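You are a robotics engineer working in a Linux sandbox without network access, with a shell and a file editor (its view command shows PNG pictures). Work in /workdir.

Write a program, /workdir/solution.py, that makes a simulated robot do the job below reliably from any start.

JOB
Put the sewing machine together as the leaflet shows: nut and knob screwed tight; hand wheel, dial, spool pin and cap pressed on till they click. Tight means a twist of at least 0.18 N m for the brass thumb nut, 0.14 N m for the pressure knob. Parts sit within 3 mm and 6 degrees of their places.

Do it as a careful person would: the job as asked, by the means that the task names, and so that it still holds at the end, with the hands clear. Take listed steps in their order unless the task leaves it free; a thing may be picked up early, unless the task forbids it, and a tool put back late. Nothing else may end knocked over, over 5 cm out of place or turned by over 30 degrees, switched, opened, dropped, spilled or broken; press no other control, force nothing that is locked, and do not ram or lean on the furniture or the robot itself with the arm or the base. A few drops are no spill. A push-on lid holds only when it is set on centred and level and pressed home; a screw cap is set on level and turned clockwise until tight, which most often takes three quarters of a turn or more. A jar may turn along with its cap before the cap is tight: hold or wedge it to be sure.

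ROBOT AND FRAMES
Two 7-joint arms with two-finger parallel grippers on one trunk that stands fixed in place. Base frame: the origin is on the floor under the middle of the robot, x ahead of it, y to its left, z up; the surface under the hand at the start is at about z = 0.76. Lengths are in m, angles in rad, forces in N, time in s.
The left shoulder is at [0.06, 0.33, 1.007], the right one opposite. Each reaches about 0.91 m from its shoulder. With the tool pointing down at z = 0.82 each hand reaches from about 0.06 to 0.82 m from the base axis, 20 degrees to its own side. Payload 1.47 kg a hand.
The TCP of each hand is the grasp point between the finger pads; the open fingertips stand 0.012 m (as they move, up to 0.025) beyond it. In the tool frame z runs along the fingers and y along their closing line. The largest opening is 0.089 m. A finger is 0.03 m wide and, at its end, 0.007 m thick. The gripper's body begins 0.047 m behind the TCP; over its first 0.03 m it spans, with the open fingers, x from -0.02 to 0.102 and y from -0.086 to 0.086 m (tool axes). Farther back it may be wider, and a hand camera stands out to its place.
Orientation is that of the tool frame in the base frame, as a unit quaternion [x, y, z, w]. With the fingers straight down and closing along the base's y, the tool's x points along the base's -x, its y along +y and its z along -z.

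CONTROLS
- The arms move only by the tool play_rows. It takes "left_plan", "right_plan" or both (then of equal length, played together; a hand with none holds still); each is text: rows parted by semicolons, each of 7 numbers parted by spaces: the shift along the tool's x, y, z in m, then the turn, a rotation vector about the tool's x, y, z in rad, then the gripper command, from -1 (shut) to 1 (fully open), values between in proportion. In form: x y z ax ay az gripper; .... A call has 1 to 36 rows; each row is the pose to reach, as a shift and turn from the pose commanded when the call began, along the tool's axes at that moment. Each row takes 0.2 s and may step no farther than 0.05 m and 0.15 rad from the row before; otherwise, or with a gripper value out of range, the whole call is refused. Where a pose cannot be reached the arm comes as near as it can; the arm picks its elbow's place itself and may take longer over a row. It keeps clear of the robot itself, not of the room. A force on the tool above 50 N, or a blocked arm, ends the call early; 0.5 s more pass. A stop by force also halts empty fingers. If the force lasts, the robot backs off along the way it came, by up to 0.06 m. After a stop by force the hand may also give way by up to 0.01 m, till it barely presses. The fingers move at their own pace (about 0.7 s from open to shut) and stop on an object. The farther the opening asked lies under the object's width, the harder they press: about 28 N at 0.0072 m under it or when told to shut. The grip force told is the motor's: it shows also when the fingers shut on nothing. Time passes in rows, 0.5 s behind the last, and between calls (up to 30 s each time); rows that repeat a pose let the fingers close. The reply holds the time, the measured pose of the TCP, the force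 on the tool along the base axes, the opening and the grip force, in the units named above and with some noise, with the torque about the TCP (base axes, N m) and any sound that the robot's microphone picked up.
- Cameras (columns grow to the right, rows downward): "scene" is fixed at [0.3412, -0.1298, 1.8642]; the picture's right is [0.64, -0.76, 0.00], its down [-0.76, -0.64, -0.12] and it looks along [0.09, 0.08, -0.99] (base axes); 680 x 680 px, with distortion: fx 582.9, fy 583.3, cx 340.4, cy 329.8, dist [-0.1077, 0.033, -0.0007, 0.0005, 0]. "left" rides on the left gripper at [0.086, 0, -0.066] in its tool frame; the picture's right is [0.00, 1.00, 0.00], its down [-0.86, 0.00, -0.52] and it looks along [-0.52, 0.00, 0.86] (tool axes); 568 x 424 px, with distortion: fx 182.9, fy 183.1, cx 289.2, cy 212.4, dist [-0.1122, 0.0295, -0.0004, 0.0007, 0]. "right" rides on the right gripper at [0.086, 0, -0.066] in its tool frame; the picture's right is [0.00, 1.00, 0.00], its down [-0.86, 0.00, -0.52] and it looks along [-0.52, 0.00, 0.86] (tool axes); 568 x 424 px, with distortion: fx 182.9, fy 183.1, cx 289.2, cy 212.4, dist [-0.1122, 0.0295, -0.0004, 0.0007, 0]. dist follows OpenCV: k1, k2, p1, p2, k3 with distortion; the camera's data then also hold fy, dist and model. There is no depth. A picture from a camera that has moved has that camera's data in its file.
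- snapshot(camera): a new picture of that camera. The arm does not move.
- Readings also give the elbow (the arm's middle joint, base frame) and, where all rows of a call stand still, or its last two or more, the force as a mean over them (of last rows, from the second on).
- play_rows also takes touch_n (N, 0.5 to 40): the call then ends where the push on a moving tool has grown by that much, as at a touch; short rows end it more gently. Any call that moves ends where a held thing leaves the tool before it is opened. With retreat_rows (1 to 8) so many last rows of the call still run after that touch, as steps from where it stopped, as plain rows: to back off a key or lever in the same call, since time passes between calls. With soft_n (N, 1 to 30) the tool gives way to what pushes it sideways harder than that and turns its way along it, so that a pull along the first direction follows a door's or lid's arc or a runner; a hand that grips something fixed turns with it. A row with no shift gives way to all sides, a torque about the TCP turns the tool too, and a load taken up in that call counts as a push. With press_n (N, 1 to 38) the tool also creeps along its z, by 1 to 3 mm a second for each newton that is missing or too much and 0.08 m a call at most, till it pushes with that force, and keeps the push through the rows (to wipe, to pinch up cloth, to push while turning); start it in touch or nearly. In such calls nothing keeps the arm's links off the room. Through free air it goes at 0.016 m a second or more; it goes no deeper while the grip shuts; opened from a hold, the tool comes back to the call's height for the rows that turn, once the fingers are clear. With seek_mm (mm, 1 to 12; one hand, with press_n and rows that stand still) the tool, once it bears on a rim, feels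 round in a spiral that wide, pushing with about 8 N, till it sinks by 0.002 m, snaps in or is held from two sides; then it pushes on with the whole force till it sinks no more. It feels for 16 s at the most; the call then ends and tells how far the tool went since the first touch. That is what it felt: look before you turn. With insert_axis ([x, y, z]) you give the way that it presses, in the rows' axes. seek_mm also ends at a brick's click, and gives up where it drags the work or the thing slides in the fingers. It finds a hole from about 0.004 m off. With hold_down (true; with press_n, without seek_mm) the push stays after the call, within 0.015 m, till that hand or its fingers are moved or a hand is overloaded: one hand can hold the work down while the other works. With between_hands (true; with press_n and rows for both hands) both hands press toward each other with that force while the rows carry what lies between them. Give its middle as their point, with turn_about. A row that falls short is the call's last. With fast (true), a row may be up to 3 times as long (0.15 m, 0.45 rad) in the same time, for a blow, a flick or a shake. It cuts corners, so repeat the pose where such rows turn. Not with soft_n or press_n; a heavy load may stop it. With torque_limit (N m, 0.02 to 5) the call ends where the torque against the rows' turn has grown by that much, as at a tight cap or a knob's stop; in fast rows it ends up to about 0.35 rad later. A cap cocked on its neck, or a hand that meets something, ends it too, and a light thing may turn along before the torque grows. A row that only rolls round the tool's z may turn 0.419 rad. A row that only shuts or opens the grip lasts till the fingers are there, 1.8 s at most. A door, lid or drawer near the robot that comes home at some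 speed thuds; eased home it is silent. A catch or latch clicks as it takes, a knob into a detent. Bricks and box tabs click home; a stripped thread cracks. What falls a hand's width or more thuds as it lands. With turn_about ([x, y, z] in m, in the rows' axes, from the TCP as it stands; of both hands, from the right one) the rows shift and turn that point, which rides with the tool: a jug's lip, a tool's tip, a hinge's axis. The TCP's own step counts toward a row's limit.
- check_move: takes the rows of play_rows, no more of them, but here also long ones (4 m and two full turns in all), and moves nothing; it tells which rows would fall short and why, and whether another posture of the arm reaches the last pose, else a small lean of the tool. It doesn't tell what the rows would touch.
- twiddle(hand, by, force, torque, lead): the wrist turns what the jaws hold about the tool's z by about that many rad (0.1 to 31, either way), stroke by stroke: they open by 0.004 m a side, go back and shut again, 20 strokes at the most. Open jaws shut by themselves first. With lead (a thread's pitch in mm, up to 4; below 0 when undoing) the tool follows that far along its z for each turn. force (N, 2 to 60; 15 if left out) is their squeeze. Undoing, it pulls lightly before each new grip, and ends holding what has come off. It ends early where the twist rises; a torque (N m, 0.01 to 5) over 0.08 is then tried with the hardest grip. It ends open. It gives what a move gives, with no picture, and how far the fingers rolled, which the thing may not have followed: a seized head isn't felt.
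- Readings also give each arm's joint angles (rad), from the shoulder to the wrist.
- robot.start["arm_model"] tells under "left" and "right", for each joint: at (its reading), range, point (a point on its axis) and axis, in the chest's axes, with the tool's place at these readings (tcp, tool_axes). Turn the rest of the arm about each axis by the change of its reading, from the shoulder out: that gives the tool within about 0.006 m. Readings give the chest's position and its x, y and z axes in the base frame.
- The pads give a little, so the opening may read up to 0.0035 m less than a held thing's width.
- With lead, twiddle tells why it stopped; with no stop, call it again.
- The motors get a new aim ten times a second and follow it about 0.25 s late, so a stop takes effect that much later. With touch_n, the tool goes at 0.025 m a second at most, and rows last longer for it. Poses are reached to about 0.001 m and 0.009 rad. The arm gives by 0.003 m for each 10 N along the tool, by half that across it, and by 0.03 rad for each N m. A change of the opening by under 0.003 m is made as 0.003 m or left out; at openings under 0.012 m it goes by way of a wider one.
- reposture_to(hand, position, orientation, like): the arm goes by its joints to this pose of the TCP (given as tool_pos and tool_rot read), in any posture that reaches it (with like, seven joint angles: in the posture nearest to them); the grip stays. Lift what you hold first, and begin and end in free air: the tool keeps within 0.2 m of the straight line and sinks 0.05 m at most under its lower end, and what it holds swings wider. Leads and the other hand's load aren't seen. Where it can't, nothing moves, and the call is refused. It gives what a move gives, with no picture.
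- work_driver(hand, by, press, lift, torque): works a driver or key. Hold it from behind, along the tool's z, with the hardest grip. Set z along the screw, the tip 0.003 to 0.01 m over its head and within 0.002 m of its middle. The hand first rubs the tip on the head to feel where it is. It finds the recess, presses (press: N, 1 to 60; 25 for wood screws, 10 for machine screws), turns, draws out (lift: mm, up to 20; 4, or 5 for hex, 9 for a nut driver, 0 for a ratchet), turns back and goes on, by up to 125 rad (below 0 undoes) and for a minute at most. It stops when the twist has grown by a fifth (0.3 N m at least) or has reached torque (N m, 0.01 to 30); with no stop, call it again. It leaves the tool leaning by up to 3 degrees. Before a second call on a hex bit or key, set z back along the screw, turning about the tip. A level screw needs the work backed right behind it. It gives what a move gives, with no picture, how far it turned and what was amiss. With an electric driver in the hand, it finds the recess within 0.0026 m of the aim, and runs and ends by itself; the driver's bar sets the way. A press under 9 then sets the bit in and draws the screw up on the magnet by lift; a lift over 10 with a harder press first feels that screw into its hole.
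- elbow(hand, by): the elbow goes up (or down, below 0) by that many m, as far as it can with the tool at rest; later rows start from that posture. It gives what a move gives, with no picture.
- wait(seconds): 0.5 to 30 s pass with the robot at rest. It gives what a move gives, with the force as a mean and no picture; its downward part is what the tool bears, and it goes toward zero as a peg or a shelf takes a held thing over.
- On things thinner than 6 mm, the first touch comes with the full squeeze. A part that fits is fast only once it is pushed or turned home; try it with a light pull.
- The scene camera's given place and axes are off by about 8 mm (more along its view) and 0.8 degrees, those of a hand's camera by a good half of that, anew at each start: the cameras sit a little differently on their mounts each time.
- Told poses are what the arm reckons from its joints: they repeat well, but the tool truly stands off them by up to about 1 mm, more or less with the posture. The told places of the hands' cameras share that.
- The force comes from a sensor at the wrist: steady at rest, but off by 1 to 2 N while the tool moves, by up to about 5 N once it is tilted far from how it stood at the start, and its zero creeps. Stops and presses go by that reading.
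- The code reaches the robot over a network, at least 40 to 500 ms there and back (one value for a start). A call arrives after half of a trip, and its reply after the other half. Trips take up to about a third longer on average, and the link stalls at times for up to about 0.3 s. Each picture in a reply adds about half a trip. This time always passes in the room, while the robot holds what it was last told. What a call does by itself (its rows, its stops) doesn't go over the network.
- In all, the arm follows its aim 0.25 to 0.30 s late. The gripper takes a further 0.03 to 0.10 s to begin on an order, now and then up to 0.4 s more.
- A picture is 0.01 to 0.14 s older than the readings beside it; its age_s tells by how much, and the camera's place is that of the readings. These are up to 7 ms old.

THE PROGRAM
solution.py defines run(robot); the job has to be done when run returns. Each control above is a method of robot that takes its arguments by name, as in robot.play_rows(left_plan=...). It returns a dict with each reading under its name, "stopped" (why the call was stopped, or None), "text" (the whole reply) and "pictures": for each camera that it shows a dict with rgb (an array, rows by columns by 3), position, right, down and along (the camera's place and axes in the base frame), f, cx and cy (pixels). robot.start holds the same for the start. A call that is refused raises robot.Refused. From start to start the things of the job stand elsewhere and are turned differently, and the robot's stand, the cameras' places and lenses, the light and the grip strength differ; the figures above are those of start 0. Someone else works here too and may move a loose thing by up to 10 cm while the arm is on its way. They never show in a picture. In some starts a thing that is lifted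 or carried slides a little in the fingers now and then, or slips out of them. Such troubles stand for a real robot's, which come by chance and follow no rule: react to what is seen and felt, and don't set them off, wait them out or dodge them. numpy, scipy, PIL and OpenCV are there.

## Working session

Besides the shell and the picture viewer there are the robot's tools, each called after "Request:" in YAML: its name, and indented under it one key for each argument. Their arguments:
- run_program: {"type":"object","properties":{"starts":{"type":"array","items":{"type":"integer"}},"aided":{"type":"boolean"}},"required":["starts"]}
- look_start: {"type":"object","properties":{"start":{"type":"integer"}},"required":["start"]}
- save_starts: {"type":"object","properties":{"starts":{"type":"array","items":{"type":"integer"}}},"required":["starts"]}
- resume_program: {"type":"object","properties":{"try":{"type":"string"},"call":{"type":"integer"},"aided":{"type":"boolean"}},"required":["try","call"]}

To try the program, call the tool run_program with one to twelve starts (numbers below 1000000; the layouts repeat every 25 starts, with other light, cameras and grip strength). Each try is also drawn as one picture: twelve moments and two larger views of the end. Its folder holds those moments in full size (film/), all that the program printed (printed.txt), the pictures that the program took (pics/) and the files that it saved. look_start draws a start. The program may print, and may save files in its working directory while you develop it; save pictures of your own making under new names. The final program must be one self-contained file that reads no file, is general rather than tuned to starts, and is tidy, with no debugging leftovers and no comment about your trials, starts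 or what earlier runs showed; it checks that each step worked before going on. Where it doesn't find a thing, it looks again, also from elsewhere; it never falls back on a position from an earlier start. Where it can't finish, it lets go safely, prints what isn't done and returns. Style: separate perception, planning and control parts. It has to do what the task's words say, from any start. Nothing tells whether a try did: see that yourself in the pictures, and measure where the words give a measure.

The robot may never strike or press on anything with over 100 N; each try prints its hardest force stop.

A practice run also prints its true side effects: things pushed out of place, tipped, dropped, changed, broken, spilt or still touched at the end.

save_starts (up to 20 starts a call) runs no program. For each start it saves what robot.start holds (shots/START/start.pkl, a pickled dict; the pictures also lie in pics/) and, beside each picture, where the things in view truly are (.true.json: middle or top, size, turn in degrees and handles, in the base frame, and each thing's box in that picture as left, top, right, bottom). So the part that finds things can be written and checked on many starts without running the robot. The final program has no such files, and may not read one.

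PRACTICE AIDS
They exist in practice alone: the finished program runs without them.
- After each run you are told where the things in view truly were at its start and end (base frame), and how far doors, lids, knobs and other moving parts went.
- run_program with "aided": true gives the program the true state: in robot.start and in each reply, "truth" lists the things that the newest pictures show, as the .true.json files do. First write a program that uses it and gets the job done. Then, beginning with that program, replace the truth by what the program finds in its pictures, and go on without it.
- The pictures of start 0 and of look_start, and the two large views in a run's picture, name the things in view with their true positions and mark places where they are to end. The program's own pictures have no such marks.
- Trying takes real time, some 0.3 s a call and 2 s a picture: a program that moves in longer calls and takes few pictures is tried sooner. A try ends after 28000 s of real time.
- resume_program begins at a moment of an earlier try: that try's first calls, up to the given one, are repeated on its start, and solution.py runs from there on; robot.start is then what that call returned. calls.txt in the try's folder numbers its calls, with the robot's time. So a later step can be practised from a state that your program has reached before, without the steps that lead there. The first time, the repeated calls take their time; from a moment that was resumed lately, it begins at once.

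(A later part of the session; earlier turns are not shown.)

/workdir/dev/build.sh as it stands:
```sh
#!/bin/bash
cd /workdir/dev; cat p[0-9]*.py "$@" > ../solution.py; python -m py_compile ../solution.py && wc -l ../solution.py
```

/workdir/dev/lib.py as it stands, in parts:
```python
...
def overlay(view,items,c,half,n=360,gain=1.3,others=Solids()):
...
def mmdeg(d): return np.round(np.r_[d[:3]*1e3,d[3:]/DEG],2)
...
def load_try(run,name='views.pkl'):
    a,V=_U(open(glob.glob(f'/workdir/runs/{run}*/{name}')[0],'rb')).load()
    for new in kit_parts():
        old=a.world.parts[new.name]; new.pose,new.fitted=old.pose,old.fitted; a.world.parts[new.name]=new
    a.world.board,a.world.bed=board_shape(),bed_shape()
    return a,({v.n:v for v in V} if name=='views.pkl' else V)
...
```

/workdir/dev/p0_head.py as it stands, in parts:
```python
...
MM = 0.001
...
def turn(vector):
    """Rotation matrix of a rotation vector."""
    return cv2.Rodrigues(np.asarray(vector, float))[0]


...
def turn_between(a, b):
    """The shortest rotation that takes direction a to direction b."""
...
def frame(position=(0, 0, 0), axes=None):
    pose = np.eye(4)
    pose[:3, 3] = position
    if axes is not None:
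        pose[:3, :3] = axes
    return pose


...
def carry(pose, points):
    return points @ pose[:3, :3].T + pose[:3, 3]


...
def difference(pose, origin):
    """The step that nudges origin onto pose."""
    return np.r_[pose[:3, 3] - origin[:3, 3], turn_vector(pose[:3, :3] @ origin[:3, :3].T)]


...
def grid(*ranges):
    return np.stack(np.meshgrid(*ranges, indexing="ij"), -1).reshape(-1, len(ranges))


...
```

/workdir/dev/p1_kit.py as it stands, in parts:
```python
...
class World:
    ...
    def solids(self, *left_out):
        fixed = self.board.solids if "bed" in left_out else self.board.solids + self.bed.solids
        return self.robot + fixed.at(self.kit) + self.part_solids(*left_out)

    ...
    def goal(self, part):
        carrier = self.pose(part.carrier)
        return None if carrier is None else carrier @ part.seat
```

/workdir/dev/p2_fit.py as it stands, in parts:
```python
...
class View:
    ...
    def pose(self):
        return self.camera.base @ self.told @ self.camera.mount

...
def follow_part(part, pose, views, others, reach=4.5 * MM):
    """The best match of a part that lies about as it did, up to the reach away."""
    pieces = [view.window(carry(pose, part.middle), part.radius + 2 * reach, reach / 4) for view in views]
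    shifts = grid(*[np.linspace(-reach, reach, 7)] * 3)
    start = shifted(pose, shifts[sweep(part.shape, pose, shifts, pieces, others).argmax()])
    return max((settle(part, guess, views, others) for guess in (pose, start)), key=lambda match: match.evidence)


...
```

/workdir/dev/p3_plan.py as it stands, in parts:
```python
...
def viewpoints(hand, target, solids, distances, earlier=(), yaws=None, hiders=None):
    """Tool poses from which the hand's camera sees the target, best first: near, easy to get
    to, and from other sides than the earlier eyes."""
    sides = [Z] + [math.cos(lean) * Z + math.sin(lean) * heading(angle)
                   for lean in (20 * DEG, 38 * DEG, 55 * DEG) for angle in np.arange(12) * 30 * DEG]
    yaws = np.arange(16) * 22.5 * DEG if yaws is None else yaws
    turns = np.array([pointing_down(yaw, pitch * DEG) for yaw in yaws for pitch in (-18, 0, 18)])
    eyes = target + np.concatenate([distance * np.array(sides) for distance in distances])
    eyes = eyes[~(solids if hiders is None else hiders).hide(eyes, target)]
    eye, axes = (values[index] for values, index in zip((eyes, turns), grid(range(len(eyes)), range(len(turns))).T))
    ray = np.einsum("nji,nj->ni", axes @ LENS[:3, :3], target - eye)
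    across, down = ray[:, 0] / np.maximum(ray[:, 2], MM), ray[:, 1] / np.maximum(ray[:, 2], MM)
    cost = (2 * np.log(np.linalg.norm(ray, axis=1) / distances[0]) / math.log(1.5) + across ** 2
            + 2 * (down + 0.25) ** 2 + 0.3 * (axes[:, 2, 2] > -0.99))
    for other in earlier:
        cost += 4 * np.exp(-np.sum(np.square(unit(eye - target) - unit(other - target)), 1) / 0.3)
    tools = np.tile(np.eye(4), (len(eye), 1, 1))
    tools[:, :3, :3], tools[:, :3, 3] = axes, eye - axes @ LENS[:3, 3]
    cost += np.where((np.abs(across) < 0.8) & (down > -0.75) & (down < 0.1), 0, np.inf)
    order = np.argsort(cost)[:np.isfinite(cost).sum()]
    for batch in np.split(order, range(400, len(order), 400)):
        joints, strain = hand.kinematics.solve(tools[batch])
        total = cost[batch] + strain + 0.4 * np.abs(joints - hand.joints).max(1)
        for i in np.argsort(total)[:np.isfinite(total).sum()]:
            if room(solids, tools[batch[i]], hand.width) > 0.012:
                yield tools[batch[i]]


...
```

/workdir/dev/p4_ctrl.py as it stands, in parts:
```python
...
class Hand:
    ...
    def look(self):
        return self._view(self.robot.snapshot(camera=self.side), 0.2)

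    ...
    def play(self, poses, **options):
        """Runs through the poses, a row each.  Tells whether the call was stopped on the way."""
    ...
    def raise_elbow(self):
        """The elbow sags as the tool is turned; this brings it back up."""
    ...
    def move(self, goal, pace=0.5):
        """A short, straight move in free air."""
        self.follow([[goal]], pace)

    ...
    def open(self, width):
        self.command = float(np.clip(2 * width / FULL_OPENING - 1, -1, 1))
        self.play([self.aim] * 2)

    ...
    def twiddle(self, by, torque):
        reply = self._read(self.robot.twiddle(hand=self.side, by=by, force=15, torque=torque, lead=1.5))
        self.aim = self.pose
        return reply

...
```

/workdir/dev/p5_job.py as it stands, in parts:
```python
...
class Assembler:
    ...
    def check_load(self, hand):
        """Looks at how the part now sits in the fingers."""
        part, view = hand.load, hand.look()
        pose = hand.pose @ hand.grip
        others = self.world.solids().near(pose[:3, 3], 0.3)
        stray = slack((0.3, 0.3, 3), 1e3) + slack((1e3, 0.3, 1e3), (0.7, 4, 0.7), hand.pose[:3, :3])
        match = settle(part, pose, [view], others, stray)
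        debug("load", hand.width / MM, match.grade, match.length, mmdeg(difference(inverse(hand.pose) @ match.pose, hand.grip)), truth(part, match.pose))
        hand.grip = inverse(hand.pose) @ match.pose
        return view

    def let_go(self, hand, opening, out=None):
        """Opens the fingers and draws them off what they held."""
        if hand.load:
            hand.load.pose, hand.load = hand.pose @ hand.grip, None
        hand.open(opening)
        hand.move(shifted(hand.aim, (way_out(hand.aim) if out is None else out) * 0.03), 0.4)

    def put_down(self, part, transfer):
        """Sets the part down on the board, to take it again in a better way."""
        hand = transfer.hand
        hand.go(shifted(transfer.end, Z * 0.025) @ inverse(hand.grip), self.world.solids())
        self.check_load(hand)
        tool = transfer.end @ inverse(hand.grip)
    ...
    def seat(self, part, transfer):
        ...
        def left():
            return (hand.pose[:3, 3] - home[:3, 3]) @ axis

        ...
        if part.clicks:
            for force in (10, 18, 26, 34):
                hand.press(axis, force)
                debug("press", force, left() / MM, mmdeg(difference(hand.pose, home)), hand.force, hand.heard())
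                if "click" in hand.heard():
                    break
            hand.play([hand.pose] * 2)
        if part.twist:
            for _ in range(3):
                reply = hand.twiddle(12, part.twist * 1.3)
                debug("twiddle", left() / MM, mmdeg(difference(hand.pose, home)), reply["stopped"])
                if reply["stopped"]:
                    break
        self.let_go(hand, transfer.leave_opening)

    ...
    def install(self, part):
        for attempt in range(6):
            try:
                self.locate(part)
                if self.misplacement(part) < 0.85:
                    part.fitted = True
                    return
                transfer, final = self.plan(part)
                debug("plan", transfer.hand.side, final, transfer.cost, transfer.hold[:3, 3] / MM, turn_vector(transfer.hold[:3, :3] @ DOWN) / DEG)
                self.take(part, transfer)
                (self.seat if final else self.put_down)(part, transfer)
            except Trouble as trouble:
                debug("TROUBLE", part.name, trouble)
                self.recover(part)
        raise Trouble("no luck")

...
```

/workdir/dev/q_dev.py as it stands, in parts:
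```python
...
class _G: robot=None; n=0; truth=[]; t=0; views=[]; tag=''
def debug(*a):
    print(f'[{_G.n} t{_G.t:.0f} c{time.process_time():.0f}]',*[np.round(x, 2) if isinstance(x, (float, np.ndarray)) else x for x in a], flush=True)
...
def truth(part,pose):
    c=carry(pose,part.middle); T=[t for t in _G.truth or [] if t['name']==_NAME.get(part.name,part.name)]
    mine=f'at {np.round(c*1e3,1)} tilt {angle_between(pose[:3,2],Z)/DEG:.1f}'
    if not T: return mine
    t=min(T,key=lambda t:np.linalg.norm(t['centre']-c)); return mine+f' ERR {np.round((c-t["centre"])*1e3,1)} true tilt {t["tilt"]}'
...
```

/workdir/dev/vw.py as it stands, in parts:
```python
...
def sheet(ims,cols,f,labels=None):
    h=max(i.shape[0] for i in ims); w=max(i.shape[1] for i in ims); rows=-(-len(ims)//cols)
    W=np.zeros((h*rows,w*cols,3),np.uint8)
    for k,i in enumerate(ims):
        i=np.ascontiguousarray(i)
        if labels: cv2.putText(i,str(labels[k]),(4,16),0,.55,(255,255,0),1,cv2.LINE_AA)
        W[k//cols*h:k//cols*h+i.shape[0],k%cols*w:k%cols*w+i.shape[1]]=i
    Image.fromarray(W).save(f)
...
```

```bash
cd /workdir/runs/014_start29; grep -v '^$\|rack\|stock\|elbow\|hover\|at grasp\|gripped\|above' printed.txt | cut -c1-200
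```

```text
[16 t42 c8] cal0 right [504.8  -49.51 769.72] [ 1.4  4.2  8.9  0.2  0.1 -0.1]
[21 t58 c9] cal1 right [504.8 -49.5 770.   -0.    0.    0. ] [ 1.4  4.4  8.6  0.2  0.1 -0.1] 0.87 0.97 [112.46 109.63 101.41]
[44 t113 c14] cal0 left [504.68 -49.02 769.81] [-3.2  2.6  0.3 -0.5 -0.1  0.2]
[50 t130 c15] cal1 left [504.9 -48.9 768.9  -0.1  -0.    0. ] [-3.3  1.8  1.1 -0.6 -0.1  0.2] 0.84 0.98 [119.34 122.53 116.91]
[58 t144 c33] == checkpoint prepared
[58 t144 c33] ===== bobbin case
[62 t168 c33] examine bobbin case 2 0.82 0.82 0.9 566.47 at [475.2 142.7 774.4] tilt 0.0 ERR [-0.8  0.7  1.4] true tilt 0
[62 t168 c33] misplacement bobbin case [ -3.56 107.15 -18.48] 0.03
[62 t168 c36] plan left True 7.2 [-0.01  0.   30.45] [0. 0. 0.]
[71 t192 c36] shut 31.3 31.8 [ 0.27 -0.01  0.2 ] [-0.3  0.3 -0.   0.1  0.1  0. ]
[74 t195 c36] load 31.3 0.6 226.65 [-0.1 -0.1 -0.2 -0.2  0.7 -0. ] at [475.  142.6 809.2] tilt 0.5 ERR [0.  0.6 1.2] true tilt 0
[76 t202 c37] load 31.3 0.77 227.81 [-0.1  0.   0.1  0.1  0.9 -0. ] at [479.   35.9 809.6] tilt 0.8 ERR [-0.   0.9  0.6] true tilt 0
[76 t202 c37] carrier 0.9 944.45 [-0.1 -0.  -0.  -0.   0.  -0. ]
[78 t207 c37] felt True -0.75 [ 0.2 -0.2 -0.8  0.5 -0.2  0.1] [0.1 0.1 0.4]
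[84 t218 c38] examine bobbin case 2 0.75 0.68 0.95 501.43 at [478.7  35.6 792.3] tilt 0.0 ERR [-0.3  0.6  1.3] true tilt 0
[84 t218 c38] misplacement bobbin case [-0.06  0.08 -0.61] 0.03
[84 t218 c38] == checkpoint bobbin case
[84 t218 c38] ===== feed dog
[88 t228 c39] examine feed dog 2 0.73 0.76 0.73 540.6 at [630.5 287.6 777.5] tilt 0.0 ERR [-0.5  0.6  0.5] true tilt 0
[88 t228 c39] misplacement feed dog [111.75 252.11 -18.36] 10.12
[88 t228 c42] plan left True 1.73 [-6.28  0.   30.95] [  0. -15.   0.]
[95 t243 c42] shut 28.1 27.8 [ 0.45 -0.09  0.18] [-0.5  0.4  0.1  0.   0.1 -0.2]
[98 t246 c42] load 28.1 0.63 176.14 [-0.  -0.  -0.   0.1 -0.1 -0.1] at [630.6 287.7 812.4] tilt 0.3 ERR [-0.4  0.7  1.4] true tilt 0
[101 t261 c44] load 28.1 0.69 176.98 [ 0.2 -0.   0.  -0.   1.1 -0. ] at [518.7  35.  816.5] tilt 1.1 ERR [-0.3  1.   0.5] true tilt 0
[101 t261 c44] carrier 0.85 1036.52 [-0.1  0.1  0.1 -0.  -0.  -0. ]
[103 t266 c44] felt True -0.38 [ 0.4 -0.3 -0.4  0.1  0.1 -0.1] [ 0.  -0.2  0.4]
[109 t279 c45] examine feed dog 2 0.73 0.71 0.82 491.86 at [518.2  35.1 795.4] tilt 0.0 ERR [-0.8  1.1  0.4] true tilt 0
[109 t279 c45] misplacement feed dog [-0.61 -0.45 -0.52] 0.46
[109 t279 c45] == checkpoint feed dog
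[109 t279 c45] ===== lower bobbin
[116 t297 c47] examine lower bobbin 3 0.83 0.81 0.95 428.55 at [327.9 152.  771.8] tilt 40.5 ERR [-0.1  1.   0.8] true tilt 41
[116 t297 c47] misplacement lower bobbin [-150.84  116.49  -24.62] 40.46
[116 t297 c50] plan right True 6.8 [ 3.99  0.   33.09] [0. 0. 0.]
[126 t327 c51] shut 20.5 20.2 [ 0.06 -0.14  0.51] [-0.1  0.2 -0.2  0.1 -0.  -0. ]
[129 t330 c51] load 20.5 0.82 155.48 [-0.2  0.  -0.3 -0.1 -1.3 -0. ] at [328.9 152.1 807. ] tilt 41.3 ERR [0.9 0.1 1. ] true tilt 41
[133 t348 c53] load 20.5 0.81 149.86 [-0.2  0.2  0.1 -0.6 -0.2 -0. ] at [479.   35.5 815.3] tilt 0.7 ERR [0.  1.5 0.3] true tilt 2
[133 t348 c53] carrier 0.92 814.56 [-0.1 -0.2  0.1  0.  -0.  -0. ]
[135 t354 c53] felt True 0.57 [ 0.3  0.1  0.6 -0.   0.1 -0.2] [ 0.7 -0.1  0. ]
[141 t364 c54] examine lower bobbin 2 0.84 0.89 0.92 258.08 at [479.   34.3 796.6] tilt 0.0 ERR [0.  0.3 0.6] true tilt 0
[141 t364 c54] misplacement lower bobbin [ 0.23 -1.23  0.21] 0.03
[141 t364 c54] == checkpoint lower bobbin
[141 t364 c54] ===== needle plate
[146 t381 c55] examine needle plate 2 0.81 0.74 0.98 1242.01 at [604.8 145.6 786.7] tilt 0.0 ERR [-0.2  0.6  1.7] true tilt 0
[146 t381 c55] misplacement needle plate [108.05 110.12 -27.65] 0.14
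[146 t381 c56] plan left True 1.54 [ -4.   -17.    32.96] [  0.   0. 180.]
[153 t398 c57] shut 10.0 10.0 [-0.14 -0.29  0.06] [ 0.4  0.7  0.1 -0.3  0.2 -0.2]
[156 t400 c57] load 10.0 0.84 507.54 [ 0.2  0.1 -0.4 -0.7  0.1 -0. ] at [604.4 145.6 816.2] tilt 1.2 ERR [-0.6  0.6  1.2] true tilt 0
[158 t404 c57] load 10.0 0.8 508.05 [ 0.   0.2  0.3  0.1 -0.3 -0.6] at [496.9  35.6 830.3] tilt 0.4 ERR [-0.1  0.6  1.3] true tilt 1
[158 t404 c57] carrier 0.87 829.57 [-0.2 -0.2  0.3 -0.  -0.  -0. ]
[160 t408 c57] felt True 2.6 [ 0.5  0.1  2.6  0.4 -0.  -0.1] [ 0.1 -0.1 -1.4]
[161 t410 c57] felt True 0.8 [ 0.6 -0.3  0.8  0.2 -0.1  0. ] [-0.5  0.4  0. ]
[167 t420 c58] examine needle plate 2 0.81 0.72 0.99 1175.14 at [497.2  35.2 813.9] tilt 0.0 ERR [0.2 1.2 0.9] true tilt 0
[167 t420 c58] misplacement needle plate [ 0.38 -0.37 -0.41] 0.23
[167 t420 c58] == checkpoint needle plate
[167 t420 c58] ===== machine arm
[171 t429 c59] examine machine arm 2 0.86 0.83 0.93 2180.49 at [636.8 -50.6 835.5] tilt 0.0 ERR [-1.2  0.4  1.5] true tilt 0
[171 t429 c59] misplacement machine arm [119.99  -0.28 -40.32] 0.2
[171 t429 c60] plan right True 1.04 [ 0.   79.   96.47] [ -0.  -0. -90.]
[180 t454 c61] shut 44.0 44.4 [ 0.63 -0.02 -0.16] [-0.1  0.1  0.1 -0.2  0.3  0.3]
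[183 t456 c61] load 44.0 0.8 625.87 [-0.6  0.1 -0.6 -0.  -0.3 -0. ] at [636.7 -50.9 866.1] tilt 0.4 ERR [-1.3  0.1  2.1] true tilt 0
[185 t461 c62] load 44.0 0.79 625.88 [ 0. -0.  0.  0.  0.  0.] at [ 516.4  -50.6 1027.2] tilt 0.3 ERR [-1.6  0.4  1.2] true tilt 0
[185 t461 c62] carrier 0.16 0.0 [ 0.  0.  0.  0. -0. -0.]
[187 t467 c62] felt True 124.11 [  0.1  -1.1 124.1   0.1   0.    0.1] [ 0.5 -0.1 -5.4]
[189 t480 c62] felt True 19.01 [ 0.1 -0.5 19.   0.1  0.   0.1] [ 0.4 -0.5 -5. ]
[190 t482 c62] felt True 12.41 [-0.  -0.4 12.4  0.1 -0.1  0.1] [ 0.4 -1.  -5.5]
[191 t484 c62] felt True 5.51 [-0.7 -0.3  5.5  0.1 -0.1  0.2] [ 0.4 -0.8 -5.2]
[197 t494 c63] examine machine arm 2 0.83 0.76 0.97 2063.01 at [516.8 -50.2 874.7] tilt 0.0 ERR [-2.2  0.8  0.7] true tilt 1
[197 t494 c63] misplacement machine arm [ 0.02  0.13 -1.16] 0.33
[197 t494 c63] == checkpoint machine arm
[197 t494 c63] ===== top cover
[201 t504 c64] examine top cover 2 0.92 0.9 0.98 1306.03 at [379.9 -47.5 791.8] tilt 0.0 ERR [-0.1  0.5  1.8] true tilt 0
[201 t504 c64] misplacement top cover [-136.86   26.76 -146.18] 0.29
[201 t504 c65] plan right True 0.36 [ 0.   60.   26.65] [ -0.  -0. -90.]
[208 t518 c65] shut 38.1 38.2 [ 0.48 -0.48 -0.16] [-0.2  0.5  0.1  0.1 -0.  -0. ]
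[211 t521 c65] load 38.1 0.88 468.39 [-0.   0.  -0.1 -0.1 -0.1  0. ] at [379.9 -47.5 821.6] tilt 0.0 ERR [-0.1  0.5  1.6] true tilt 0
[213 t526 c66] load 38.1 0.83 468.29 [ 0. -0.  0.  0.  0. -0.] at [516.8 -74.  974.5] tilt 0.5 ERR [-0.2  0.   1.5] true tilt 0
[213 t526 c66] carrier 0.67 241.8 [-0.  -0.1 -0.  -0.  -0.  -0. ]
[215 t532 c66] felt True 10.05 [-0.2  0.6 10.  -0.2  0.  -0.3] [ 0.6 -0.2 -1.3]
[216 t534 c66] felt True 0.75 [-0.   0.3  0.7  0.1  0.  -0.1] [ 0.7 -0.6  0.2]
[222 t544 c67] examine top cover 2 0.9 0.88 0.98 1196.7 at [516.7 -74.  937.9] tilt 0.0 ERR [-0.3  0.   0.9] true tilt 1
[222 t544 c67] misplacement top cover [-0.02  0.29 -0.04] 0.42
[222 t544 c67] == checkpoint top cover
[222 t544 c67] ===== pressure knob
[231 t568 c69] examine pressure knob 3 0.73 0.65 0.92 633.68 at [560.4 323.9 768.8] tilt 0.0 ERR [-0.6  0.9  0.8] true tilt 0
[231 t568 c69] misplacement pressure knob [  27.47  288.02 -168.78] 0.02
[231 t568 c69] plan left True 1.05 [-0.01  0.   31.48] [0. 0. 0.]
[240 t590 c69] shut 24.8 25.0 [ 0.19 -0.37  0.32] [ 0.3  0.   0.1  0.1 -0.1 -0.1]
[243 t592 c70] load 24.8 0.62 165.74 [-0.1 -0.1  0.   0.  -0.2 -0. ] at [560.3 324.  803.5] tilt 0.1 ERR [-0.7  1.   0.5] true tilt 0
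[246 t606 c71] load 24.8 0.6 165.57 [-0.1 -0.  -0.  -0.1 -0.6 -0. ] at [532.1  35.3 960.2] tilt 0.6 ERR [0.1 1.3 0.2] true tilt 0
[246 t606 c71] carrier 0.56 346.37 [ 0.2 -0.5 -0.1 -0.  -0.  -0.3]
[248 t610 c72] felt True 9.42 [ 0.2 -0.1  9.4  0.   0.3 -0.1] [ 0.1 -0.3  0.8]
[249 t659 c72] twiddle 10.22 [ 1.1  2.  10.2 -0.5  0.7 31.8] None
[250 t700 c72] twiddle 8.42 [   1.1    1.9    8.4   -0.6   -1.7 -111.8] None
[251 t760 c72] twiddle 6.52 [   1.2    1.8    6.5   -0.1   -3.5 -153.3] None
[258 t774 c72] examine pressure knob 2 0.75 0.77 0.78 443.22 at [533.8  36.4 937.3] tilt 0.0 ERR [-0.2  0.4  0.3] true tilt 1
[258 t774 c72] misplacement pressure knob [ 0.87  0.53 -0.3 ] 0.02
[258 t774 c72] == checkpoint pressure knob
[258 t774 c72] ===== brass thumb nut
[264 t792 c73] examine brass thumb nut 2 0.81 0.81 0.9 426.35 at [ 406.4 -175.7  777.1] tilt 0.0 ERR [0.4 0.3 1.1] true tilt 0
[264 t792 c73] misplacement brass thumb nut [-109.56  -41.73 -164.28] 0.02
[264 t792 c74] plan right True 0.62 [-0.01  0.   29.21] [0. 0. 0.]
[272 t811 c74] shut 26.7 27.0 [ 1.18 -0.9   0.39] [ 0.2  0.2 -0.6  0.1 -0.   0.1]
[275 t813 c74] load 26.7 0.72 209.96 [ 0.   0.  -0.2 -0.2 -0.8 -0. ] at [ 406.6 -175.7  812.9] tilt 1.3 ERR [0.6 0.3 0.9] true tilt 2
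[278 t827 c76] load 26.7 0.76 208.5 [-0.   0.   0.2 -0.1  0.8 -0. ] at [ 515.8 -134.3  966.6] tilt 0.8 ERR [-0.2  0.7  0.6] true tilt 1
[278 t827 c76] carrier 0.77 337.07 [ 0.6  0.4 -0.1 -0.   0.   0. ]
[280 t832 c76] felt True 8.72 [ 0.3 -0.4  8.7 -0.5 -0.1  0.2] [ 1.6 -0.8  0.6]
[281 t880 c76] twiddle 6.62 [ 0.7 -0.5  6.6 -1.2  0.7 32.1] None
[282 t931 c76] twiddle 3.82 [-0.2 -0.6  3.8 -1.3  1.1 65.1] None
[283 t981 c76] twiddle 1.32 [ 0.7 -0.5  1.3 -1.7  1.4 97.2] None
[289 t991 c76] examine brass thumb nut 2 0.77 0.73 0.91 466.95 at [ 516.7 -134.9  942.6] tilt 0.0 ERR [-0.3  0.1  1.6] true tilt 0
[289 t991 c76] misplacement brass thumb nut [ 0.76 -0.87  1.22] 0.02
[289 t991 c76] == checkpoint brass thumb nut
[289 t991 c76] ===== needle bar
Traceback (most recent call last):
  File "solution.py", line 1771, in look_at
    for _, tool in zip(range(4), viewpoints(hand, target, solids, distances, eyes, yaws, self.world.solids(*ignoring))):
                   ~~~^^^^^^^^^^^^^^^^^^^^^^^^^^^^^^^^^^^^^^^^^^^^^^^^^^^^^^^^^^^^^^^^^^^^^^^^^^^^^^^^^^^^^^^^^^^^^^^^^
  File "solution.py", line 1330, in viewpoints
    eye, axes = (values[index] for values, index in zip((eyes, turns), grid(range(len(eyes)), range(len(turns))).T))
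    ^^^^^^^^^
  File "solution.py", line 1330, in <genexpr>
    eye, axes = (values[index] for values, index in zip((eyes, turns), grid(range(len(eyes)), range(len(turns))).T))
                 ~~~~~~^^^^^^^
IndexError: arrays used as indices must be of integer (or boolean) type
```

```bash
cd /workdir; cat > /usr/local/bin/tr_ 2>/dev/null <<'EOF' || true
EOF
cat > dev/tr.sh <<'EOF'
#!/bin/bash
# tr.sh run side from to
f=$(ls -d /workdir/runs/$1*)/trace.txt; o=right; [ $2 = right ] && o=left
grep -v "^$o\|^chest\|elbow:\|joint angles\|joints allow\|^$\|_rot:" $f | awk -v a=$3 -v b=$4 '/^#/{n=substr($1,2)+0; if(n>=a&&n<=b) printf "\n"} n>=a&&n<=b{printf "%s | ",$0}' | sed "s/$2_//g" | cut -c1-${5:-700}; echo
EOF
chmod +x dev/tr.sh; dev/tr.sh 014_start29 left 248 252; dev/tr.sh 014_start29 right 280 284;  dev/tr.sh 014_start28 left 73 77
```

```text
#248 play_rows {'plan': '10 rows .. -0.00017 0.00005 0.01962 0.00000 0.00000 0.00000 -1.00000', 'touch_n': 4.0} | t: 610.5 | tool_pos: [0.5338, 0.0346, 0.9692] | force: [0.1, -0.3, 0.8] | torque: [0.08, -0.01, 0.04] | grip_width: 0.0248 | grasp_force: 27.6 | stopped in row 5 (left hand): the force on the tool changed by as much as was asked; the commanded pose now lies on the row's line, as far along as the tool got | 
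#249 twiddle {'hand': 'left', 'by': 12, 'force': 15, 'torque': 0.18200000000000002, 'lead': 1.5} | t: 659.0 | tool_pos: [0.5347, 0.0367, 0.97] | force: [0.1, -0.3, 0.3] | mean force: [0.14, -0.34, 0.12] | torque: [0.06, 0.0, 0.03] | grip_width: 0.0375 | grasp_force: 0.0 | fingers rolled: 12.008 | strokes: 6 | 
#250 twiddle {'hand': 'left', 'by': 12, 'force': 15, 'torque': 0.18200000000000002, 'lead': 1.5} | t: 699.6 | tool_pos: [0.5347, 0.0366, 0.9682] | force: [0.1, -0.5, 0.1] | mean force: [0.1, -0.45, 0.3] | torque: [0.09, -0.02, 0.02] | grip_width: 0.0335 | grasp_force: 0.0 | fingers rolled: 12.008 | strokes: 5 | 
#251 twiddle {'hand': 'left', 'by': 12, 'force': 15, 'torque': 0.18200000000000002, 'lead': 1.5} | t: 759.7 | tool_pos: [0.5348, 0.0365, 0.9663] | force: [0.1, -0.3, 0.4] | mean force: [0.13, -0.46, 0.28] | torque: [0.07, 0.01, 0.04] | grip_width: 0.034 | grasp_force: 0.0 | fingers rolled: 10.297 | strokes: 6 | 
#252 play_rows {'plan': '2 rows .. 0.00000 0.00000 0.00000 0.00000 0.00000 0.00000 -0.21348'} | t: 761.0 | tool_pos: [0.5348, 0.0364, 0.9663] | force: [0.0, -0.5, 0.3] | mean force: [0.14, -0.29, 0.26] | torque: [0.11, -0.01, 0.04] | grip_width: 0.034 | grasp_force: 0.0 | 


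#280 play_rows {'plan': '12 rows .. -0.00019 0.00036 0.02211 0.00000 0.00000 0.00000 -1.00000', 'touch_n': 4.0} | t: 831.6 | tool_pos: [0.5168, -0.1341, 0.9713] | force: [1.6, -0.8, 0.6] | torque: [0.11, 0.19, -0.01] | grip_width: 0.0267 | grasp_force: 28.0 | stopped in row 8 (right hand): the force on the tool changed by as much as was asked; the commanded pose now lies on the row's line, as far along as the tool got | 
#281 twiddle {'hand': 'right', 'by': 12, 'force': 15, 'torque': 0.23399999999999999, 'lead': 1.5} | t: 880.0 | tool_pos: [0.5172, -0.1342, 0.9692] | force: [1.2, -0.3, 0.1] | mean force: [1.16, -0.4, 0.08] | torque: [0.04, 0.18, -0.01] | grip_width: 0.04 | grasp_force: 0.1 | fingers rolled: 12.008 | strokes: 5 | 
#282 twiddle {'hand': 'right', 'by': 12, 'force': 15, 'torque': 0.23399999999999999, 'lead': 1.5} | t: 930.6 | tool_pos: [0.5163, -0.1343, 0.9664] | force: [1.4, -0.6, 0.4] | mean force: [1.29, -0.49, 0.43] | torque: [0.08, 0.21, -0.01] | grip_width: 0.0389 | grasp_force: 0.0 | fingers rolled: 12.008 | strokes: 5 | 
#283 twiddle {'hand': 'right', 'by': 12, 'force': 15, 'torque': 0.23399999999999999, 'lead': 1.5} | t: 981.1 | tool_pos: [0.5172, -0.1342, 0.9639] | force: [1.1, -0.4, 0.4] | mean force: [1.25, -0.38, 0.48] | torque: [0.05, 0.18, -0.01] | grip_width: 0.0389 | grasp_force: 0.0 | fingers rolled: 12.008 | strokes: 6 | 
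#284 play_rows {'plan': '2 rows .. 0.00000 0.00000 0.00000 0.00000 0.00000 0.00000 -0.16854'} | t: 982.4 | tool_pos: [0.5173, -0.1342, 0.9639] | force: [1.3, -0.3, 0.5] | mean force: [1.2, -0.37, 0.48] | torque: [0.04, 0.2, -0.01] | grip_width: 0.0359 | grasp_force: 0.0 | 


#73 play_rows {'plan': '4 rows .. 0.00075 0.00006 0.00773 -0.00013 -0.01262 0.00409 -1.00000'} | t: 189.2 | tool_pos: [0.4298, 0.0856, 0.8267] | force: [0.0, 0.0, -0.1] | mean force: [0.04, -0.11, -0.03] | torque: [-0.01, -0.01, 0.01] | grip_width: 0.0315 | grasp_force: 28.0 | 
#74 play_rows {'plan': '7 rows .. 0.00015 -0.00017 0.01294 0.00000 0.00000 0.00000 -1.00000', 'touch_n': 4.0} | t: 191.3 | tool_pos: [0.4297, 0.0853, 0.8168] | force: [0.0, 0.1, 0.4] | torque: [-0.01, -0.02, 0.01] | grip_width: 0.0315 | grasp_force: 27.7 | stopped in row 7 (left hand): the force on the tool changed by as much as was asked; the commanded pose now lies on the row's line, as far along as the tool got | 
#75 play_rows {'plan': '2 rows .. 0.00000 0.00000 0.00000 0.00000 0.00000 0.00000 -0.21798'} | t: 192.3 | tool_pos: [0.4297, 0.0851, 0.8168] | force: [-0.2, -0.7, 0.3] | mean force: [-0.05, -0.4, 0.28] | torque: [-0.05, 0.03, 0.01] | grip_width: 0.0329 | grasp_force: 0.1 | 
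#76 play_rows {'plan': '5 rows .. -0.00030 -0.00000 -0.03000 0.00000 0.00000 0.00000 -0.21798'} | t: 194.0 | tool_pos: [0.4299, 0.0856, 0.8474] | force: [0.0, 0.2, 0.0] | mean force: [-0.09, 0.16, -0.27] | torque: [-0.03, -0.02, 0.0] | grip_width: 0.0347 | grasp_force: 0.1 | 
#77 play_rows {'plan': '7 rows .. -0.04382 -0.01044 -0.00192 0.01578 0.00712 0.38549 -0.21798'} | t: 196.2 | tool_pos: [0.3862, 0.0963, 0.8489] | force: [0.2, 0.0, 0.0] | torque: [-0.01, 0.02, 0.0] | grip_width: 0.0347 | grasp_force: 0.0 | 
bash: /usr/local/bin/tr_: No such file or directory
```

```bash
cd /workdir; awk '/^#251 /,/^#252 /' runs/014_start29/trace.txt | grep -v '^right\|^chest'; ls runs/014_start29; cat > /tmp/t12.py <<'EOF'
exec(open('/workdir/dev/lib.py').read())
a,V=load_try('014_start29')
w=a.world
print([(n,v.load) for n,v in V.items() if n>215])
ims=[]
for name,ns in (('pressure knob',(246,256,258)),('brass thumb nut',(278,287,289))):
    p=w.parts[name]
    for n in ns:
        v=V[n]; c=carry(p.pose,p.middle); ims.append(overlay(v,[],c+Z*(.008 if v.load else 0),.03,n=430))
sheet(ims,3,'/tmp/a.png')
EOF
OMP_NUM_THREADS=1 python /tmp/t12.py
```

```text
#251 twiddle {'hand': 'left', 'by': 12, 'force': 15, 'torque': 0.18200000000000002, 'lead': 1.5}
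t: 759.7
left_tool_pos: [0.5348, 0.0365, 0.9663]
left_tool_rot: [0.53, 0.848, -0.015, 0.01]
left_force: [0.1, -0.3, 0.4]
left_mean force: [0.13, -0.46, 0.28]
left_torque: [0.07, 0.01, 0.04]
left_grip_width: 0.034
left_grasp_force: 0.0
left_joint angles: [-0.471, 1.134, 1.716, 1.606, -1.115, 1.653, -3.063]
left_elbow: [0.317, 0.4029, 1.1379]
fingers rolled: 10.297
strokes: 6
#252 play_rows {'left_plan': '2 rows .. 0.00000 0.00000 0.00000 0.00000 0.00000 0.00000 -0.21348'}
calls.txt
film
film.png
pics
printed.txt
solution.py
state_109.pkl
state_141.pkl
state_167.pkl
state_197.pkl
state_222.pkl
state_258.pkl
state_289.pkl
state_58.pkl
state_84.pkl
trace.txt
views.pkl
[(220, None), (222, None), (226, None), (229, None), (231, None), (236, None), (241, None), (243, 'pressure knob'), (246, 'pressure knob'), (256, None), (258, None), (262, None), (264, None), (268, None), (273, None), (275, 'brass thumb nut'), (278, 'brass thumb nut'), (287, None), (289, None)]
```

View /tmp/a.png

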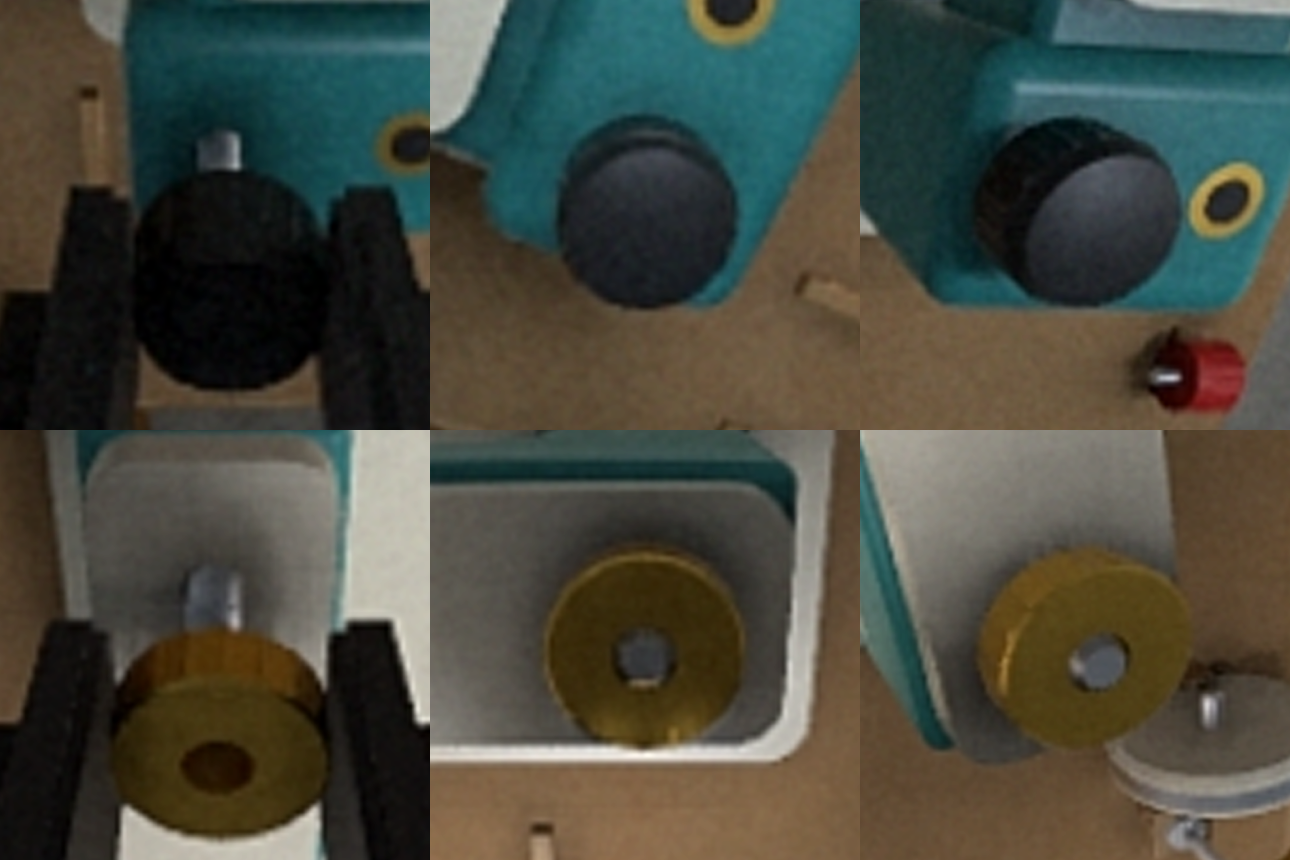

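```bash
cd /workdir/dev; python - <<'EOF'
s=open('p5_job.py').read()
s=s.replace('''            for _ in range(3):
                reply = hand.twiddle(12, part.twist * 1.3)
                debug("twiddle", left() / MM, mmdeg(difference(hand.pose, home)), reply["stopped"])
                if reply["stopped"]:
                    break
''','''            pose = hand.pose @ hand.grip
            hand.load = None
            hand.open(transfer.leave_opening)
            hand.look()
            debug("open", [t for t in _G.truth if t['name'] == part.name])
            for _ in range(14):
                reply = hand.twiddle(4, part.twist * 1.3)
                view = hand.look()
                match = follow_part(part, pose, [view], world.solids(), 3 * MM)
                T = [t for t in _G.truth if t['name'] == part.name][0]
                debug("twiddle", left() / MM, mmdeg(difference(hand.pose, home)), T['centre'], T['yaw'], T['tilt'], hand.joints, {k: v for k, v in reply.items() if k[:4] not in ('left', 'righ', 'ches', 'text', 'trut', 'pict')})
                if reply["stopped"] or reply["fingers rolled"] < 3.9:
                    debug(reply["text"])
                    break
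                z = T['centre'][2] + 0.001 - part.middle[2]
                tool = frame(np.r_[home[:2, 3], z + transfer.hold[2, 3]], turn_between(hand.pose[:3, 2], -Z) @ hand.pose[:3, :3])
                hand.move(tool, 0.3)
                hand.raise_elbow()
            part.pose = world.goal(part)
''')
s=s.replace('''    eyes = eyes[~''','''    eyes = eyes[~''')
open('p5_job.py','w').write(s)
s=open('p3_plan.py').read()
s=s.replace("grid(range(len(eyes)), range(len(turns))).T))","grid(np.arange(len(eyes)), np.arange(len(turns))).T))")
open('p3_plan.py','w').write(s)
EOF
cat > /tmp/t12.py <<'EOF'
exec(open('/workdir/dev/lib.py').read())
a,V=load_try('014_start29')
w=a.world; p=w.parts['needle bar']; print(p.pose, p.middle, carry(p.pose,p.middle))
print(V[289].truth[0])
EOF
python /tmp/t12.py; echo '{"until":"brass thumb nut","state":"014_start29/state_222.pkl"}' > cfg.json; ./build.sh q_dev.py
```

```text
[[ 1.    0.   -0.01  0.61]
 [ 0.    1.    0.01  0.23]
 [ 0.01 -0.01  1.    0.88]
 [ 0.    0.    0.    1.  ]] [-0.    0.   -0.03] [0.61 0.23 0.85]
{'name': 'feed dog', 'centre': [0.519, 0.034, 0.795], 'size': [0.028, 0.02, 0.015], 'yaw': -90.0, 'tilt': 0, 'foot_top_z': [0.787, 0.802]}
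2146 ../solution.py
```

Request:
resume_program:
  try: "014_start29"
  call: 222
  aided: true

```text
start 29: the program ran to its end; ended at 1131 s after 191 calls; force stops 0; side effects: none; picture: runs/015_start29/film.png
truly, at the start (base frame, m): feed dog middle [0.631, 0.287, 0.777], turned 100.0 degrees; bobbin case middle [0.476, 0.142, 0.773], turned -11.0 degrees; pink bobbin middle [0.327, 0.281, 0.771], turned -118.0 degrees; pink bobbin middle [0.328, 0.151, 0.771], turned -27.0 degrees; needle plate middle [0.605, 0.145, 0.785], turned -90.0 degrees; machine arm middle [0.638, -0.051, 0.834], turned -90.0 degrees; top cover middle [0.38, -0.048, 0.79], turned -90.0 degrees; needle bar middle [0.615, 0.23, 0.836], turned -90.0 degrees; felt pad middle [0.38, -0.25, 0.779], turned -90.0 degrees; pink cotton reel middle [0.367, -0.348, 0.789], turned 21.0 degrees; brass thumb nut middle [0.406, -0.176, 0.776], turned 149.0 degrees; pressure knob middle [0.561, 0.323, 0.768], turned 117.0 degrees; hand wheel middle [0.616, -0.268, 0.805], turned -180.0 degrees; tension dial middle [0.375, 0.15, 0.783], turned -90.0 degrees; spool pin middle [0.615, -0.335, 0.805], turned -90.0 degrees; spool cap middle [0.31, -0.099, 0.766], turned -153.0 degrees
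truly, at the end (base frame, m): pink bobbin middle [0.327, 0.281, 0.771], turned -119.0 degrees; needle plate middle [0.497, 0.034, 0.813], turned -90.0 degrees; machine arm middle [0.518, -0.051, 0.874], turned -90.0 degrees; top cover middle [0.517, -0.074, 0.937], turned -91.0 degrees; needle bar middle [0.615, 0.23, 0.836], turned -90.0 degrees; felt pad middle [0.38, -0.25, 0.779], turned -90.0 degrees; pink cotton reel middle [0.367, -0.348, 0.789], turned 21.0 degrees; brass thumb nut middle [0.406, -0.176, 0.776], turned 149.0 degrees; pressure knob middle [0.539, 0.024, 0.939], turned -180.0 degrees; hand wheel middle [0.616, -0.268, 0.805], turned -180.0 degrees; tension dial middle [0.375, 0.15, 0.783], turned -90.0 degrees; spool pin middle [0.615, -0.335, 0.805], turned -90.0 degrees; spool cap middle [0.31, -0.099, 0.766], turned -153.0 degrees; machine bed middle [0.505, -0.05, 0.859], turned -90.0 degrees; brown work board middle [0.505, -0.05, 0.82], turned -90.0 degrees; wrist strap middle [0.626, -0.48, 0.762]
```

```bash
cd /workdir/runs/015_start29; grep -v '^$\|elbow' printed.txt | cut -c1-260 | head -60; paste ../014_start29/calls.txt calls.txt | sed -n '60p;100p;150p;185,192p;222p'
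```

```text
[222 t0 c1] ===== pressure knob
[231 t567 c2] examine pressure knob 3 0.74 0.67 0.92 634.12 at [560.3 323.8 768.9] tilt 0.0 ERR [-0.7  0.8  0.9] true tilt 0
[231 t567 c2] misplacement pressure knob [  27.44  287.95 -168.69] 0.02
[231 t567 c3] plan left True 1.05 [-0.01  0.   31.48] [0. 0. 0.]
[236 t581 c3] hover 0.65 171.08 [-0.1  0.3  0.  -0.  -0.  -0. ] at [560.3 324.1 768.9] tilt 0.0 ERR [-0.7  1.1  0.9] true tilt 0
[239 t587 c3] at grasp [-0.3 -0.1  0.4  0.1 -0.1  0.2] [ 0.21 -0.36  0.21]
[240 t589 c3] shut 24.8 25.0 [ 0.21 -0.38  0.22] [-0.3 -0.1  0.3  0.1 -0.1  0.2]
[241 t589 c4] gripped 0.53 168.99 [ 0.4 -0.2  0.   0.4  0.1  0. ] at [560.5 323.8 768.9] tilt 0.4 ERR [ 0.5  0.8 -0.1] true tilt 0
[243 t592 c4] load 24.8 0.62 168.45 [-0.2 -0.1  0.1  0.  -1.1  0. ] at [560.2 324.  803.3] tilt 0.7 ERR [-0.8  1.   0.3] true tilt 0
[246 t606 c6] load 24.8 0.58 166.57 [-0.1 -0.1  0.1 -0.2 -0.  -0. ] at [533.   35.8 960.6] tilt 0.2 ERR [-0.   0.8 -0.4] true tilt 1
[246 t606 c6] carrier 0.58 362.1 [ 0.1 -0.5 -0.1 -0.  -0.  -0.3]
[247 t608 c6] above [-0.1 -0.3  0.2  0.1  0.3  0.1] [ 0.15 -0.46  0.17]
[248 t610 c6] felt True 9.38 [ 0.2 -0.4  9.4  0.1  0.3  0.1] [ 0.  -0.3  0.9]
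[250 t612 c6] open [{'name': 'pressure knob', 'centre': [0.535, 0.023, 0.939], 'size': [0.025, 0.024, 0.017], 'yaw': 3.0, 'tilt': 89, 'foot_top_z': [0.924, 0.955]}]
[252 t614 c6] twiddle 14.65 [ 1.3 -0.6 14.6 -0.1 -0.2  0.1] [0.539, 0.023, 0.939] -179.0 89 [ 0.3   0.3   0.3   1.65 -0.08  1.19 -0.96] {'stopped': 'the grip shut on nothing', 't': 614.0, 'fingers rolled': 0.0, 'strokes': 0}
[252 t614 c6] t: 614.0
left_tool_pos: [0.535, 0.0338, 0.9756]
left_tool_rot: [-0.705, 0.709, -0.007, -0.004]
left_force: [0.0, 0.0, 1.0]
left_mean force: [-0.17, 0.85, 7.17]
left_torque: [0.05, 0.0, 0.04]
left_grip_width: 0.0
left_grasp_force: 22.7
left_joint angles: [0.3, 0.298, 0.295, 1.653, -0.08, 1.192, -0.965]
right_tool_pos: [0.3296, -0.4124, 1.1365]
right_tool_rot: [0.708, -0.706, 0.001, -0.001]
right_force: [0.9, -0.5, -0.4]
right_mean force: [1.01, -0.55, -0.4]
right_torque: [0.08, 0.15, 0.0]
right_grip_width: 0.0489
right_grasp_force: 0.0
right_joint angles: [-0.185, -0.628, -0.07, 2.107, -0.04, 1.66, 1.323]
chest position: [-0.0001, -0.0001, 1.007]
chest axes: [[1.0, 0.0, 0.0], [0.0, 1.0, 0.0], [0.0, 0.0, 1.0]]
fingers rolled: 0.0
strokes: 0
stopped: the grip shut on nothing
[260 t631 c9] examine pressure knob 3 0.53 0.43 0.8 89.13 at [541.1  34.6 813.7] tilt 98.2 ERR [-83.9  19.6  36.7] true tilt 0
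[267 t657 c15] examine pressure knob 3 0.69 0.64 0.82 568.94 at [624.1  15.  777.8] tilt 0.0 ERR [-0.9  0.   0.8] true tilt 0
[267 t657 c15] misplacement pressure knob [  91.16  -20.81 -159.82] 0.02
[267 t657 c17] plan left False 1.9 [-7.02  0.   30.72] [ 0.  -7.5  0. ]
[270 t665 c17] hover 0.57 165.85 [-0.1  0.4  0.  -0.  -0.   0. ] at [624.   15.4 777.8] tilt 0.0 ERR [-1.   0.4  0.8] true tilt 0
[273 t672 c17] at grasp [-0.2  0.2  0.  -0.1  0.   0.1] [ 0.14 -0.55  0.25]
[274 t673 c17] shut 24.0 25.0 [ 0.08 -0.52  0.3 ] [-0.2  0.2 -0.2 -0.1  0.   0.1]
[275 t673 c17] gripped 0.46 145.43 [ 0.2 -0.8  0.  -0.1 -0.2  0. ] at [623.9  14.6 777.8] tilt 0.3 ERR [-0.1 -0.4 -0.2] true tilt 0
[277 t676 c17] load 24.0 0.44 145.66 [-0.   0.1 -0.1 -0.  -0.2  0. ] at [623.9  14.6 812.8] tilt 0.4 ERR [-0.1  0.6 -0.2] true tilt 0
[280 t689 c20] load 24.0 0.62 145.31 [-0.1  0.   0.1  0.2  0.2 -0. ] at [455.  170.5 802.7] tilt 0.5 ERR [-1.   1.5 -0.3] true tilt 1
[291 t715 c22] examine pressure knob 3 0.71 0.69 0.79 617.87 at [455.4 169.7 777.7] tilt 0.0 ERR [-0.6  0.7  0.7] true tilt 0
[291 t715 c22] misplacement pressure knob [ -77.51  133.85 -159.93] 0.02
[291 t715 c22] plan left True 1.06 [-0.01  0.   31.48] [0. 0. 0.]
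[295 t727 c23] hover 0.61 172.03 [ 0.3 -0.2 -0.  -0.   0.  -0. ] at [455.7 169.5 777.6] tilt 0.0 ERR [-0.3  0.5  0.6] true tilt 0
[298 t733 c23] at grasp [ 0.6 -0.1  0.5 -0.2 -0.   0. ] [ 0.16 -0.44  0.35]
[299 t735 c23] shut 24.8 25.0 [ 0.18 -0.47  0.36] [ 0.6 -0.   0.4 -0.2 -0.   0. ]
[300 t735 c23] gripped 0.53 165.63 [ 0.1 -0.   0.  -0.5 -0.1 -0. ] at [456.4 169.5 777.7] tilt 0.5 ERR [-0.6  0.5 -0.3] true tilt 0
[302 t738 c23] load 24.8 0.56 166.67 [-0.1  0.  -0.   0.2 -0.3  0. ] at [456.3 169.4 812.6] tilt 0.9 ERR [-0.7  0.4 -0.4] true tilt 0
[305 t752 c25] load 24.8 0.62 165.84 [-0.1 -0.   0.1 -0.   0.6  0. ] at [532.9  36.5 960.6] tilt 0.8 ERR [-0.1  1.5 -0.4] true tilt 1
[305 t752 c25] carrier 0.6 362.87 [ 0.2 -0.5 -0.1 -0.  -0.  -0.3]
[306 t754 c25] above [ 0.5 -0.1  0.4  0.1  0.1 -0.4] [ 0.32 -0.27  0.07]
[307 t756 c25] felt True 9.16 [ 0.3  0.2  9.2  0.1  0.1 -0.4] [ 0.  -0.2  1. ]
[309 t758 c25] open [{'name': 'pressure knob', 'centre': [0.539, 0.024, 0.942], 'size': [0.025, 0.024, 0.017], 'yaw': -137.0, 'tilt': 71, 'foot_top_z': [0.923, 0.961]}]
60 163.6 s snapshot	60 163.6 s snapshot
100 261.0 s play_rows	100 261.0 s play_rows
150 391.8 s play_rows	150 391.8 s play_rows
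185 461.8 s snapshot	185 461.8 s snapshot
186 463.9 s play_rows	186 463.9 s play_rows
187 467.3 s play_rows	187 467.3 s play_rows
188 475.4 s play_rows	188 475.4 s play_rows
189 480.3 s play_rows	189 480.3 s play_rows
190 482.2 s play_rows	190 482.2 s play_rows
191 484.3 s play_rows	191 484.3 s play_rows
192 485.8 s play_rows	192 485.8 s play_rows
222 544.5 s snapshot	222 544.5 s snapshot
```

```bash
cd /workdir/dev; python - <<'EOF'
s=open('p5_job.py').read()
a=s.index("            pose = hand.pose @ hand.grip\n            hand.load = None"); b=s.index("            for _ in range(14):")
s=s[:a]+'''            pose = hand.pose @ hand.grip
            for _ in range(5):
                if hand.reply[hand.side + " joints allow a turn about the tool's z of"][1] < 0.9 if hand.side + " joints allow a turn about the tool's z of" in hand.reply else False:
                    break
                hand.play([hand.aim @ frame(axes=turn(Z * a)) for a in np.arange(1, 7) * 0.125], press_n=4, torque_limit=0.15)
                reply = hand.reply
                hand.look()
                T = [t for t in _G.truth if t['name'] == part.name][0]
                debug("start", left() / MM, mmdeg(difference(hand.pose, home)), T['centre'], T['yaw'], T['tilt'], hand.joints, hand.force, reply[hand.side + "_torque"], reply["stopped"])
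                if abs(hand.joints[6]) > 2.3 and _ > 1:
                    break
            hand.load = None
'''+s[b:]
s=s.replace('''                if hand.reply[hand.side + " joints allow a turn about the tool's z of"][1] < 0.9 if hand.side + " joints allow a turn about the tool's z of" in hand.reply else False:
                    break
''','')
s=s.replace("for attempt in range(6):\n            try:","for attempt in range(2):\n            try:")
open('p5_job.py','w').write(s)
EOF
./build.sh q_dev.py
```

```text
2151 ../solution.py
```

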